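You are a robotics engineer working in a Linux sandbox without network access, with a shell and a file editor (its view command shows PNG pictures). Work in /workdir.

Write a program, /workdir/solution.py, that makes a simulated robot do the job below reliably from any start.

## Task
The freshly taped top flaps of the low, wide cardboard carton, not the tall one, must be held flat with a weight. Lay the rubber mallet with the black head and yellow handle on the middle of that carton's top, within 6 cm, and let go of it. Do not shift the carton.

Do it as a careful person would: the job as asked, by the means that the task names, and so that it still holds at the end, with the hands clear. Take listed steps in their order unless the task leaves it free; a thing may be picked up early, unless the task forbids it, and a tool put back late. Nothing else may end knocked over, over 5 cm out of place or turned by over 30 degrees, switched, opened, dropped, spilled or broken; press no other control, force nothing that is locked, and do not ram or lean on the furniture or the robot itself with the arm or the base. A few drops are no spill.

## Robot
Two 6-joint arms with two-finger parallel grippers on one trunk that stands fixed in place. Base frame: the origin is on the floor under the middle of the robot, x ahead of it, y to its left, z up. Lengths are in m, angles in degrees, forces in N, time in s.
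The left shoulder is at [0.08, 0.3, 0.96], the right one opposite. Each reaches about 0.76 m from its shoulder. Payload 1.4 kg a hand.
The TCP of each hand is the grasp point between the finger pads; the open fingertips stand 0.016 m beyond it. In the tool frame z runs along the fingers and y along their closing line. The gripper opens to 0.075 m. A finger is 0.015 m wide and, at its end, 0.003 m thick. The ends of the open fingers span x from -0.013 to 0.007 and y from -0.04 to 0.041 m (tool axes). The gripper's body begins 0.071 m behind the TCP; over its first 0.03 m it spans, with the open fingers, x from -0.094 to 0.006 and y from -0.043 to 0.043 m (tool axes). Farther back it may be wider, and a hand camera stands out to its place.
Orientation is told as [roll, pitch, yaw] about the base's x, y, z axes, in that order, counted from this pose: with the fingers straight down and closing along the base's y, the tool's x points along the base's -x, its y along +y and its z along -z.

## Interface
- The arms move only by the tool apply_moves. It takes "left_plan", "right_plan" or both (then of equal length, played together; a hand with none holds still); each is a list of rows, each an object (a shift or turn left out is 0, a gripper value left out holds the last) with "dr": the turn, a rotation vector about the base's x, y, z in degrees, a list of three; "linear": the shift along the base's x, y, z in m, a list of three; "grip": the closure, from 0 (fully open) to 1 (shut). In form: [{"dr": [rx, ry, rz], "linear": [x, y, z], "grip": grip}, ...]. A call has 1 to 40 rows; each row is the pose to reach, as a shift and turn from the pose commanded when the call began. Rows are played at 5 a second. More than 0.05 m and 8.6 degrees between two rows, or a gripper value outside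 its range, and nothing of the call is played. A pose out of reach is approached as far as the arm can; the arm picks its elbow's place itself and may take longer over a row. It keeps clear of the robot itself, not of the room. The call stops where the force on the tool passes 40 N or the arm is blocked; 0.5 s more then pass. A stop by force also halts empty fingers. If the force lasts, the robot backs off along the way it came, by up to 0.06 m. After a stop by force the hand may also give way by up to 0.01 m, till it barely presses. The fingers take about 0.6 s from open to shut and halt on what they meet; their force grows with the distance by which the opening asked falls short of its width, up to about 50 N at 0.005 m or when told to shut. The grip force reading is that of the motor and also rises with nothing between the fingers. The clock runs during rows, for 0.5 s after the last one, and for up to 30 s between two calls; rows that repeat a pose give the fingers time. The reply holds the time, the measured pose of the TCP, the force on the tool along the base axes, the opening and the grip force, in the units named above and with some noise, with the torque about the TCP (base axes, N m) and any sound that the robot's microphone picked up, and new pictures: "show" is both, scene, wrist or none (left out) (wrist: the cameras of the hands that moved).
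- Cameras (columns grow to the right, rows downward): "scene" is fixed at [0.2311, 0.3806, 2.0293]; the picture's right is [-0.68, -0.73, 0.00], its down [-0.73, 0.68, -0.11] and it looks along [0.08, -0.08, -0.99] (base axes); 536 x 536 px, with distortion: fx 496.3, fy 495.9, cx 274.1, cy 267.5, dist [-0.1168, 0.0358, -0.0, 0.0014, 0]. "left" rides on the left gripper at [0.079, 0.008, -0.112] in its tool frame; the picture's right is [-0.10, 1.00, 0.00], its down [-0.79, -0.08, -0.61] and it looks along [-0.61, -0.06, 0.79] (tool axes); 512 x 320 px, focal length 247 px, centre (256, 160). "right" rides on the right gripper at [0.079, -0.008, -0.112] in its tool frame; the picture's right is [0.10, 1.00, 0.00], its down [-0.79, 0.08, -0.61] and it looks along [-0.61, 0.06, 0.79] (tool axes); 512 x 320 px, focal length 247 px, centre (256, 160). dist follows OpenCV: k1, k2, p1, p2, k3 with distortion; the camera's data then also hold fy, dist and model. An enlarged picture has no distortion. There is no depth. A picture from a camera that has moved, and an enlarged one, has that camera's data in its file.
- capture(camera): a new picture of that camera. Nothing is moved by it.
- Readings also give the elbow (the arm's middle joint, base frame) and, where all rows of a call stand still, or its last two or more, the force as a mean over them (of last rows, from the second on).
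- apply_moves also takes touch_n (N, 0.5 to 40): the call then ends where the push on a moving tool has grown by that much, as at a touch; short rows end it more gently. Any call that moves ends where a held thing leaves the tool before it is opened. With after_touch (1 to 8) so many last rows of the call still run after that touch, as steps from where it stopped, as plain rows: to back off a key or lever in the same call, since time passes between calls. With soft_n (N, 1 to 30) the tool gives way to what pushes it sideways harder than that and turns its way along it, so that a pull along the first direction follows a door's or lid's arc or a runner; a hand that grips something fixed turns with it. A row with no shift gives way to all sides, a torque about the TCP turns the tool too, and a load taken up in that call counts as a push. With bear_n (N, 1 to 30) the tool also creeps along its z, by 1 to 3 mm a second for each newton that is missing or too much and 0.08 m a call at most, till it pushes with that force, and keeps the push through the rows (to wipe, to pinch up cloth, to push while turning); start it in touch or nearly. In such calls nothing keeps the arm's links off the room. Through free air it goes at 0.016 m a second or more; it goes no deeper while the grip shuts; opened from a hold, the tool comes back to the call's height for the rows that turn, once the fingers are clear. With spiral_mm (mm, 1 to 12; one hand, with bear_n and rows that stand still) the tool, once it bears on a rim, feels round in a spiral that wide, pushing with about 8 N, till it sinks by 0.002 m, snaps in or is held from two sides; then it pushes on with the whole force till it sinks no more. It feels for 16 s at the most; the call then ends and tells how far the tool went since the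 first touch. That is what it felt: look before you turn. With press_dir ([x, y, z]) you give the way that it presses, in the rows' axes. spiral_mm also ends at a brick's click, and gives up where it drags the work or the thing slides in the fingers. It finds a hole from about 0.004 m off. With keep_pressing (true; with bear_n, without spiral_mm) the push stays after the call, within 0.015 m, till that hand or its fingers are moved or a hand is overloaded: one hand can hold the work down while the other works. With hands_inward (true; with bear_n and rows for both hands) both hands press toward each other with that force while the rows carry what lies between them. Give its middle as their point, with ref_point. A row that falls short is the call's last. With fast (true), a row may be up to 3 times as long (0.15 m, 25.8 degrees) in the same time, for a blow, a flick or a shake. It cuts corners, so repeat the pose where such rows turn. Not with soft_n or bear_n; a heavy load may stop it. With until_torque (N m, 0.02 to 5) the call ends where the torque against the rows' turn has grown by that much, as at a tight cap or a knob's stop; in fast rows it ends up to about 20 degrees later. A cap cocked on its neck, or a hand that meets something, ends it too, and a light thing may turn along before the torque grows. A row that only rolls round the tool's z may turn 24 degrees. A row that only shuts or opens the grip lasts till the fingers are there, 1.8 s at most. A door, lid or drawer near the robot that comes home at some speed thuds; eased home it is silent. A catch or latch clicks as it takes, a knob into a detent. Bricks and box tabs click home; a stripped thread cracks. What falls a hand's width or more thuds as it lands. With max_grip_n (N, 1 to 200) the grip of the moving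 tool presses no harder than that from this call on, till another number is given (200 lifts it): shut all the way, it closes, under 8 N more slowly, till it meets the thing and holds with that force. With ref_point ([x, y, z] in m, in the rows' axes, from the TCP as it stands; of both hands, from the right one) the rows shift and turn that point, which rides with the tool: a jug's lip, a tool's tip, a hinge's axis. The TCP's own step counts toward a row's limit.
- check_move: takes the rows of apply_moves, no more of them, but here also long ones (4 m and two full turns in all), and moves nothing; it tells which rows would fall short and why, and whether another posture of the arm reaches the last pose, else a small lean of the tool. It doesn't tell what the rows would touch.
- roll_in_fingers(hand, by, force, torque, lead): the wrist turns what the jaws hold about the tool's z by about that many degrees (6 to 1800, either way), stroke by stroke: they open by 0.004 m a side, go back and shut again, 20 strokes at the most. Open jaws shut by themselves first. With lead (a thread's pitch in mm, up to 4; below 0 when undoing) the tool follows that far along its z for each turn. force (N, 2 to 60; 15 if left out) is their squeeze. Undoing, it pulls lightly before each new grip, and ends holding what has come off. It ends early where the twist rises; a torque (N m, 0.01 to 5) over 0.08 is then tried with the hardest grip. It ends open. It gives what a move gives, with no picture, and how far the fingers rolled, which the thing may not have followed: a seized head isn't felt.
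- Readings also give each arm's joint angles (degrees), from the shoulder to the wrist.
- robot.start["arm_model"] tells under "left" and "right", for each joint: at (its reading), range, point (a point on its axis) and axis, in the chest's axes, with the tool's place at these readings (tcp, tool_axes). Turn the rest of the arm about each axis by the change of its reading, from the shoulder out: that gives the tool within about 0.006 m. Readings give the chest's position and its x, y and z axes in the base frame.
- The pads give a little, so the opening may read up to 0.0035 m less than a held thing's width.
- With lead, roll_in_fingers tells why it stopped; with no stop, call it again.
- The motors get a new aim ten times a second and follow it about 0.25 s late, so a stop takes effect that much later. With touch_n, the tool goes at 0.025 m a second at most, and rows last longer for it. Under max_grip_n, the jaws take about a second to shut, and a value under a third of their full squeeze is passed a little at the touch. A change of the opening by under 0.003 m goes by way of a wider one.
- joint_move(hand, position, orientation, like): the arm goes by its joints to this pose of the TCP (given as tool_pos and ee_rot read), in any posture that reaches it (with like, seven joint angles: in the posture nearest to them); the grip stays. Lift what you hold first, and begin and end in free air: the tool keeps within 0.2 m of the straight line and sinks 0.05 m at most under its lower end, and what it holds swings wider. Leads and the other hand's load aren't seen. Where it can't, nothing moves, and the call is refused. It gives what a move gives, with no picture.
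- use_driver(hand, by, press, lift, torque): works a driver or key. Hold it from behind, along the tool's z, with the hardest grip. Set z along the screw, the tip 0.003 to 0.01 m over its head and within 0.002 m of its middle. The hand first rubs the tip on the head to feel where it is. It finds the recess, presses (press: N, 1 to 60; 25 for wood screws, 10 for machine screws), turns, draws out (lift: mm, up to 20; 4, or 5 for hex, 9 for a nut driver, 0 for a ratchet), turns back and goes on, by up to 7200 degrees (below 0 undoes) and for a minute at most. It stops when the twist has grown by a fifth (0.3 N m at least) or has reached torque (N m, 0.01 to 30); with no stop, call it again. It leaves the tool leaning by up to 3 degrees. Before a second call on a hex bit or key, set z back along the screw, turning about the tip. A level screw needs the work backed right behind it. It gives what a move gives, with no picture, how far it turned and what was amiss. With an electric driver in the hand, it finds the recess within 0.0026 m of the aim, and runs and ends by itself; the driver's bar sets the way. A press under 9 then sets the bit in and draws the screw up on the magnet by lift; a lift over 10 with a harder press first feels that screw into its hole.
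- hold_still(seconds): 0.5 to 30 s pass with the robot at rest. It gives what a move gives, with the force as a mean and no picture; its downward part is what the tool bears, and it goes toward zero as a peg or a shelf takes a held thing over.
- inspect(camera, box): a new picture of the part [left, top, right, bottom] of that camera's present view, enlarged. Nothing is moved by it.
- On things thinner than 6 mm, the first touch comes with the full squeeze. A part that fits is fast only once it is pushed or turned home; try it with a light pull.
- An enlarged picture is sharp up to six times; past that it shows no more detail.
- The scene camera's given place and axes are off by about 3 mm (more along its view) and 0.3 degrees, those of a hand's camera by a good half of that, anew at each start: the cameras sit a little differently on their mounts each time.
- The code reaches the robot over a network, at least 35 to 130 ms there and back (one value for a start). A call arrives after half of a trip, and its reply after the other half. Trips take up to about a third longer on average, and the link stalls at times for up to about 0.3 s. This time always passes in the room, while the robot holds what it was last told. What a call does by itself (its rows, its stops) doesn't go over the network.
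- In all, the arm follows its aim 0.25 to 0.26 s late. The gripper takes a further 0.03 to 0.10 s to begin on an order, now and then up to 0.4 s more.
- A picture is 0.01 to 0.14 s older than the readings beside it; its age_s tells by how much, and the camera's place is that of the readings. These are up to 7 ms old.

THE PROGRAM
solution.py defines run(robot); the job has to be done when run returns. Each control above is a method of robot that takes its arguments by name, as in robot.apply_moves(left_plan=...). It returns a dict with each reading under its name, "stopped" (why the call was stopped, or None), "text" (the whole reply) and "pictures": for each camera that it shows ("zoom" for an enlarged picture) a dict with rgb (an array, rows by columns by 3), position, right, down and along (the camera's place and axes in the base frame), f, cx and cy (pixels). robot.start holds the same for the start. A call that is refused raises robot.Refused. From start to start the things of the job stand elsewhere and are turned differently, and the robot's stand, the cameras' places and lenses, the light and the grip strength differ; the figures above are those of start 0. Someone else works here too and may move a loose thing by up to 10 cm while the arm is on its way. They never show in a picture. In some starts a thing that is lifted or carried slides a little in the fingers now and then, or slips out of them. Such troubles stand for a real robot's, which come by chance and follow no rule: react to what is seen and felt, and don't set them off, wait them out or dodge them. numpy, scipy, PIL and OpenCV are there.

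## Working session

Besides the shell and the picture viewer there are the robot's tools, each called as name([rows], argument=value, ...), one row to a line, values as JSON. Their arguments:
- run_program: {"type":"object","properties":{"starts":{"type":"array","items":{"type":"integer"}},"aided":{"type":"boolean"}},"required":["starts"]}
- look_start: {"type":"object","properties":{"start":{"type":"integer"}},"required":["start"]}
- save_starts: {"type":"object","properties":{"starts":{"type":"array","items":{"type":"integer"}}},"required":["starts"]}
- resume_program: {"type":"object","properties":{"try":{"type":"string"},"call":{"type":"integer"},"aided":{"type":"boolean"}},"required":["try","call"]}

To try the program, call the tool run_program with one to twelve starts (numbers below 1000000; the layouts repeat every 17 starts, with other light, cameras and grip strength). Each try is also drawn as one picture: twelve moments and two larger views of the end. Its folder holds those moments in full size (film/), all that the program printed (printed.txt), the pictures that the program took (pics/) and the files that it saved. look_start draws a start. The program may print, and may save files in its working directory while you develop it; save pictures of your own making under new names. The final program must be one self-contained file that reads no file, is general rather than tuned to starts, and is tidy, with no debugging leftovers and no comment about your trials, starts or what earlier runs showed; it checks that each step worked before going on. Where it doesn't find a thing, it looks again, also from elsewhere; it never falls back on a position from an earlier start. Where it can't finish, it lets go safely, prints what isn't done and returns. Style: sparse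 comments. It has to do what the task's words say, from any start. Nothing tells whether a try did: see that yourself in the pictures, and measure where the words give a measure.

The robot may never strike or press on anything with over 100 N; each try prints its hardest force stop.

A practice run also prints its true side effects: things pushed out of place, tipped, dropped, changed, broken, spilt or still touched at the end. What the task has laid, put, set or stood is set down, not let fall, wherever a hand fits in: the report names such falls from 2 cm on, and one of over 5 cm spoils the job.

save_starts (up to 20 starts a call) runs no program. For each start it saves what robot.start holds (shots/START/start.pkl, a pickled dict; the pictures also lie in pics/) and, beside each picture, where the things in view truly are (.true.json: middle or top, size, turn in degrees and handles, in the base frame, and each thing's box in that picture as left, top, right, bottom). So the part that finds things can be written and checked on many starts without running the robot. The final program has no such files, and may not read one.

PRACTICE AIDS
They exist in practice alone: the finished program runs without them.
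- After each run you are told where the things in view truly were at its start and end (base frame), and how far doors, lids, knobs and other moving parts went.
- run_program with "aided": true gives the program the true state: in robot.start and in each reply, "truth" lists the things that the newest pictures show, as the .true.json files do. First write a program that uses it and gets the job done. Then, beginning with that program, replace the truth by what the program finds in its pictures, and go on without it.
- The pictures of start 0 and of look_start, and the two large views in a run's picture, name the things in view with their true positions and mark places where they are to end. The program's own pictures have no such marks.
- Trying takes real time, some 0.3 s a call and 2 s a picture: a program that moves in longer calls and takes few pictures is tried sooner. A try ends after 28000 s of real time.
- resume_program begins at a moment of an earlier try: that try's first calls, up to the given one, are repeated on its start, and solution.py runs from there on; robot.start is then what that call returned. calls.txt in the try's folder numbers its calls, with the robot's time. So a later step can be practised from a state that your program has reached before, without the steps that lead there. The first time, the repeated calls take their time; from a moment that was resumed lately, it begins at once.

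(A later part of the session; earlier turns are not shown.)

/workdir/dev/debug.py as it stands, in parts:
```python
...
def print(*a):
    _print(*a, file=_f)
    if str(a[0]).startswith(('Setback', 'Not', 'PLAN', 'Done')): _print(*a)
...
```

View /workdir/runs/040_start232/film.png

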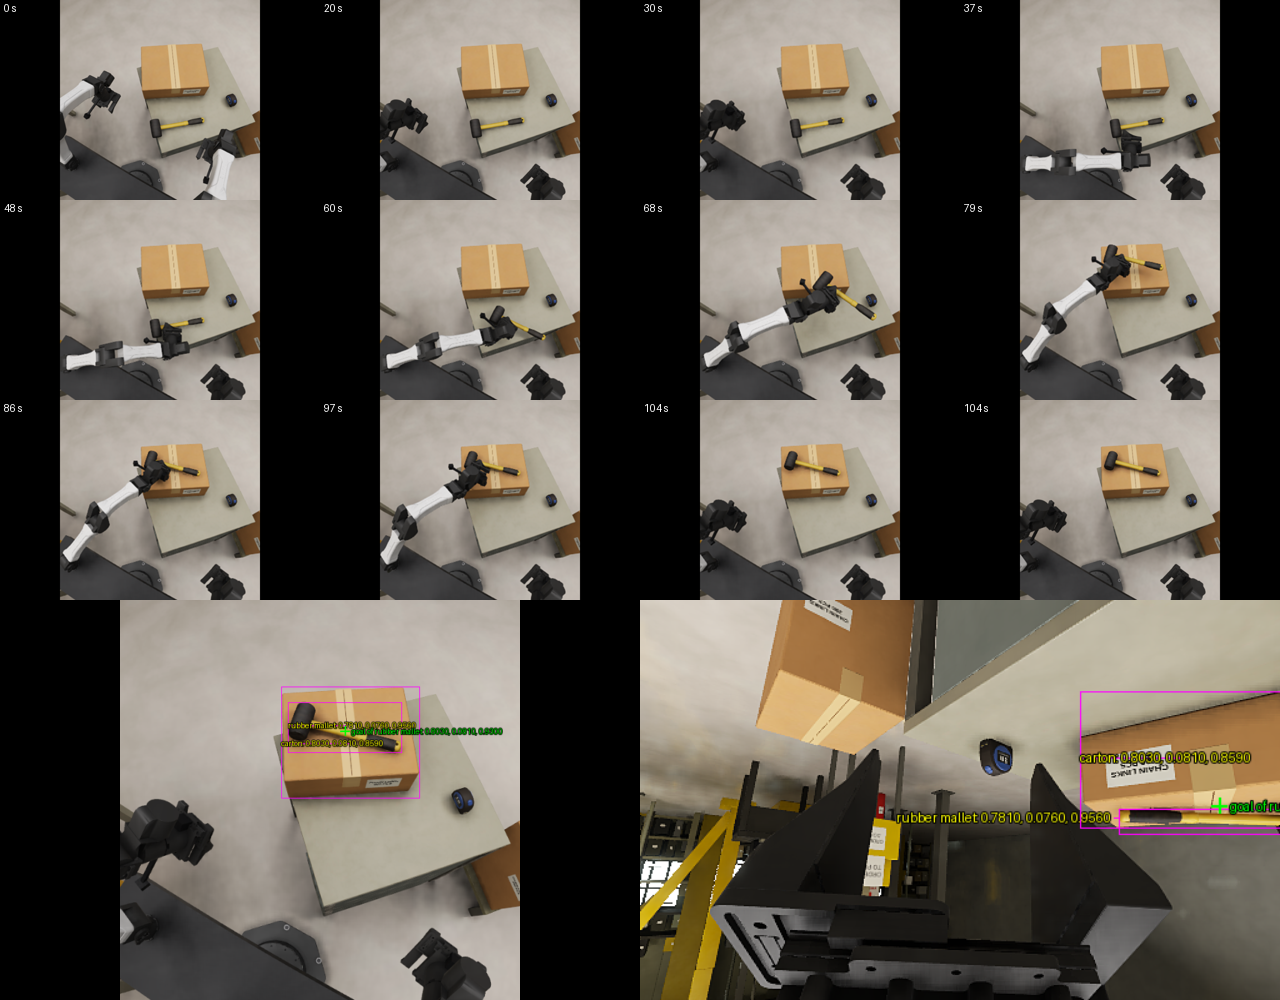

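View /workdir/runs/040_start249/film.png

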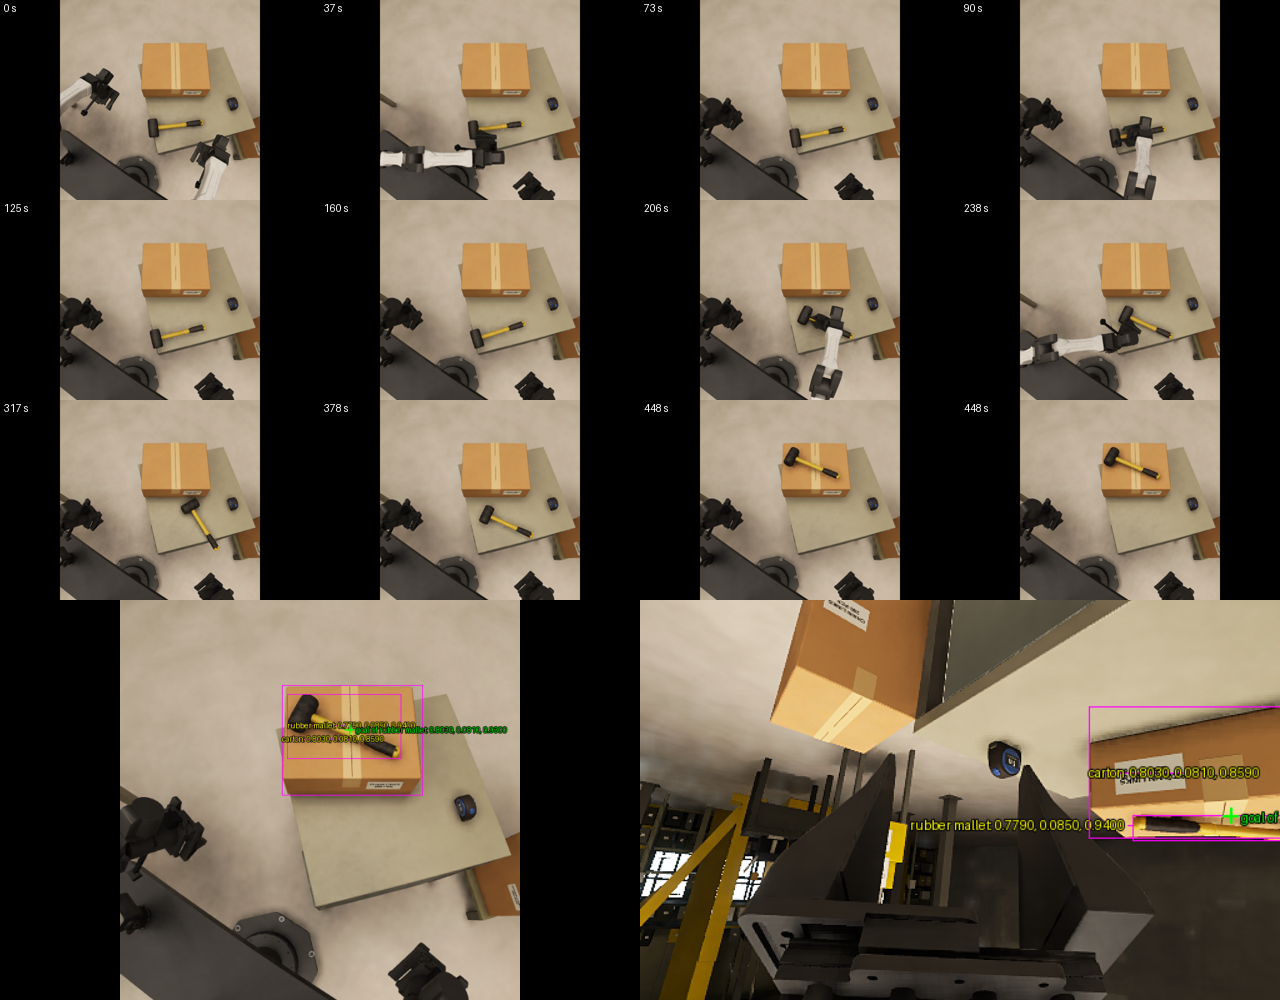

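```bash
cd /workdir && cat runs/040_start232/calls.txt | tr '\n' ';'; echo; cat runs/040_start249/printed.txt
```

```text
1 15.5 s apply_moves;2 19.6 s apply_moves;3 19.6 s capture;4 29.9 s apply_moves;5 36.4 s apply_moves;6 36.5 s capture;7 36.7 s capture;8 38.6 s apply_moves;9 39.6 s apply_moves;10 39.6 s capture;11 41.4 s apply_moves;12 42.4 s apply_moves;13 42.4 s capture;14 44.6 s apply_moves;15 46.4 s apply_moves;16 47.5 s apply_moves;17 47.6 s capture;18 49.0 s apply_moves;19 50.5 s apply_moves;20 51.7 s apply_moves;21 54.5 s apply_moves;22 59.9 s apply_moves;23 64.0 s apply_moves;24 68.0 s apply_moves;25 73.8 s apply_moves;26 76.2 s apply_moves;27 78.9 s apply_moves;28 79.0 s capture;29 83.1 s apply_moves;30 85.7 s apply_moves;31 86.7 s apply_moves;32 88.2 s apply_moves;33 89.4 s apply_moves;34 91.4 s apply_moves;35 94.2 s apply_moves;36 95.6 s apply_moves;37 96.9 s apply_moves;38 103.8 s apply_moves;39 103.8 s capture;
Setback: the mallet is not between the fingers
Setback: stopped in row 2 (right hand): the held thing left the tool; the commanded pose is now the measured one
Setback: stopped in row 1 (right hand): the held thing left the tool; the commanded pose is now the measured one
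Setback: the mallet was sliding out of the fingers
Setback: stopped in row 2 (left hand): the held thing left the tool; the commanded pose is now the measured one
Done: the mallet lies 2.5 cm from the middle of the low carton's top.
```

```bash
cd /workdir && cat > solution.py <<'E'
def run(robot):
    print(robot.start["text"][:900])
    r = robot.capture(camera="left")
    r = robot.capture(camera="scene")
    print([(t["name"], t["centre"], t["yaw"], t["tilt"], t["foot_top_z"]) for t in r["truth"]])
E
head -40 runs/040_start249/calls.txt | tr '\n' ';'; ls runs/040_start249/pics | grep png | head -16 | tr '\n' ' '
python3 - <<'E'
import glob,cv2,numpy as np
ps=sorted(glob.glob('/workdir/runs/040_start249/pics/*_left.png'))[1:5]
print(ps)
ims=[cv2.resize(cv2.imread(p),None,fx=1.4,fy=1.4) for p in ps]
cv2.imwrite('/tmp/a.png',np.vstack([np.hstack(ims[:2]),np.hstack(ims[2:])]))
E
```

```text
1 15.3 s apply_moves;2 19.6 s apply_moves;3 19.7 s capture;4 30.1 s apply_moves;5 36.6 s apply_moves;6 36.6 s capture;7 36.9 s capture;8 38.8 s apply_moves;9 39.5 s apply_moves;10 40.5 s apply_moves;11 40.5 s capture;12 42.1 s apply_moves;13 43.5 s apply_moves;14 44.8 s apply_moves;15 44.9 s capture;16 45.1 s capture;17 46.5 s apply_moves;18 50.8 s apply_moves;19 52.2 s apply_moves;20 52.9 s apply_moves;21 54.3 s apply_moves;22 55.3 s apply_moves;23 60.4 s apply_moves;24 60.4 s capture;25 72.6 s apply_moves;26 78.6 s apply_moves;27 78.6 s capture;28 78.9 s capture;29 81.1 s apply_moves;30 82.0 s apply_moves;31 83.0 s apply_moves;32 83.1 s capture;33 84.8 s apply_moves;34 84.9 s capture;35 88.0 s apply_moves;36 90.0 s apply_moves;37 92.3 s apply_moves;38 93.7 s apply_moves;39 95.1 s apply_moves;40 96.2 s apply_moves;000_left.png 000_right.png 000_scene.png 004_scene.png 009_left.png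 010_scene.png 014_left.png 019_left.png 020_left.png 030_scene.png 035_right.png 036_scene.png 040_right.png 043_right.png 052_right.png 065_scene.png ['/workdir/runs/040_start249/pics/009_left.png', '/workdir/runs/040_start249/pics/014_left.png', '/workdir/runs/040_start249/pics/019_left.png', '/workdir/runs/040_start249/pics/020_left.png']
```

resume_program(try="runs/040_start232", call=24, aided=true)

```text
start 232: the program ran to its end; ended at 66 s after 2 calls; force stops 0; side effects: mallet is still touched; picture: runs/041_start232/film.png
truly, at the start (base frame, m): rubber mallet middle [0.525, -0.093, 0.819], turned 128.0 degrees; carton middle [0.803, 0.081, 0.859], turned -59.0 degrees; tape measure middle [0.813, -0.318, 0.823], turned -135.0 degrees
truly, at the end (base frame, m): rubber mallet middle [0.648, -0.163, 1.132], turned 77.0 degrees; carton middle [0.803, 0.081, 0.859], turned -59.0 degrees; tape measure middle [0.813, -0.318, 0.823], turned -135.0 degrees
time: 66.1
left_tool_pos: [0.6701, -0.0895, 1.1185]
left_ee_rot: [79.3, -7.5, -119.5]
left_contact_force: [-4.3, 2.6, -5.6]
left_wrist_torque: [-0.16, -0.15, 0.02]
left_finger_gap: 0.0205
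left_gripper_force: 50.3
left_joint angles: [37.5, 64.3, 0.0, 17.6, 18.7, 96.5, -81.2]
left_elbow: [0.2657, 0.1435, 1.0756]
left hand out of reach, approached as far as the arm can: row 11 (row 11: the arm is stretched; short by 0.01 m and 1.0 degrees)
right_tool_pos: [0.3316, -0.3478, 1.0311]
right_ee_rot: [0.6, -40.1, -10.3]
right_contact_force: [1.2, 0.9, 1.2]
right_wrist_torque: [-0.02, 0.06, 0.01]
right_finger_gap: 0.0749
right_gripper_force: 0.1
right_joint angles: [-10.3, -25.5, 0.0, 119.0, 46.4, 89.4, 0.0]
right_elbow: [-0.0307, -0.285, 1.1969]
left joints allow a turn about the tool's z of: [30.0, 0.0]
chest position: [0.0001, 0.0001, 0.96]
chest axes: [[1.0, 0.0, -0.0001], [0.0, 1.0, 0.0], [0.
[('rubber mallet', [0.648, -0.163, 1.132], 77.0, 23, [1.062, 1.201]), ('carton', [0.803, 0.081, 0.859], -59.0, 0, [0.79, 0.927]), ('tape measure', [0.813, -0.318, 0.823], -135.0, 1, [0.79, 0.857])]
```

View /tmp/a.png

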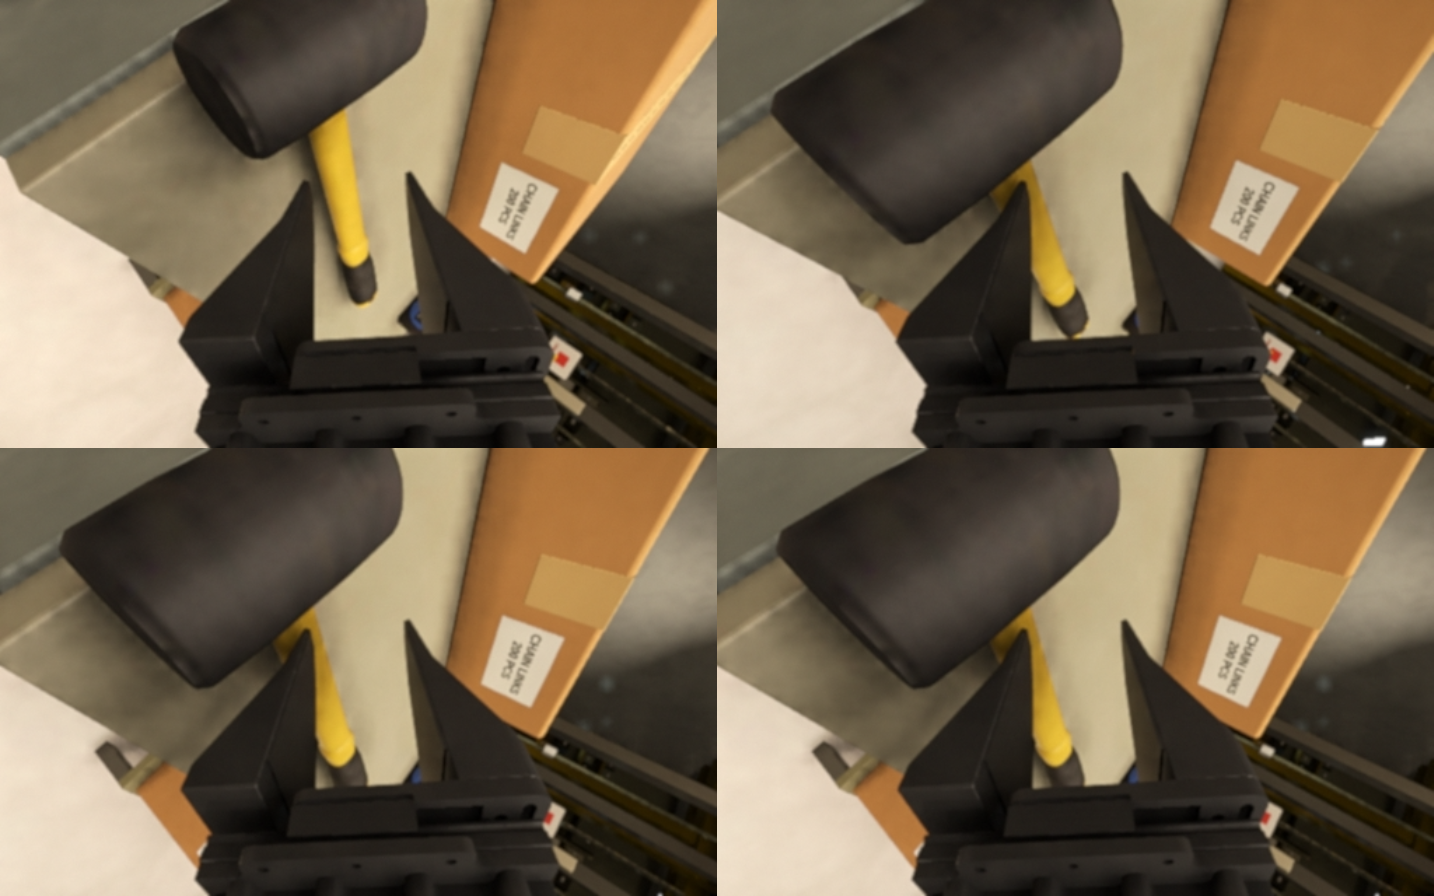

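```bash
cd /workdir && cp /tmp/final_v3.py solution.py
```

```text
(no output)
```

```bash
cd /workdir && cmp /tmp/final_v3.py solution.py && echo SAME && wc -l solution.py && python3 -m py_compile solution.py && echo OK && grep -nE "truth|open\(|LOG|pickle|imwrite|\.save\(" solution.py; grep -n "#" solution.py | head -60
```

```text
SAME
1275 solution.py
OK
27:# ---------------------------------------------------------------- geometry
94:# ---------------------------------------------------------------- vision
463:# ---------------------------------------------------------------- the robot's shape
465:# Joints: azimuth, upper arm's rise, elbow's bend, wrist's pitch, swing and roll.
470:GIVE = np.radians([0.6, 0.58, 0.45, 3.6, 3.3, 4.0])  # for each N m
573:# ---------------------------------------------------------------- planning
847:# ---------------------------------------------------------------- moving
1002:# ---------------------------------------------------------------- the job
1212:        with suppress(Setback):  # settling in the fingers may read as a slip
```

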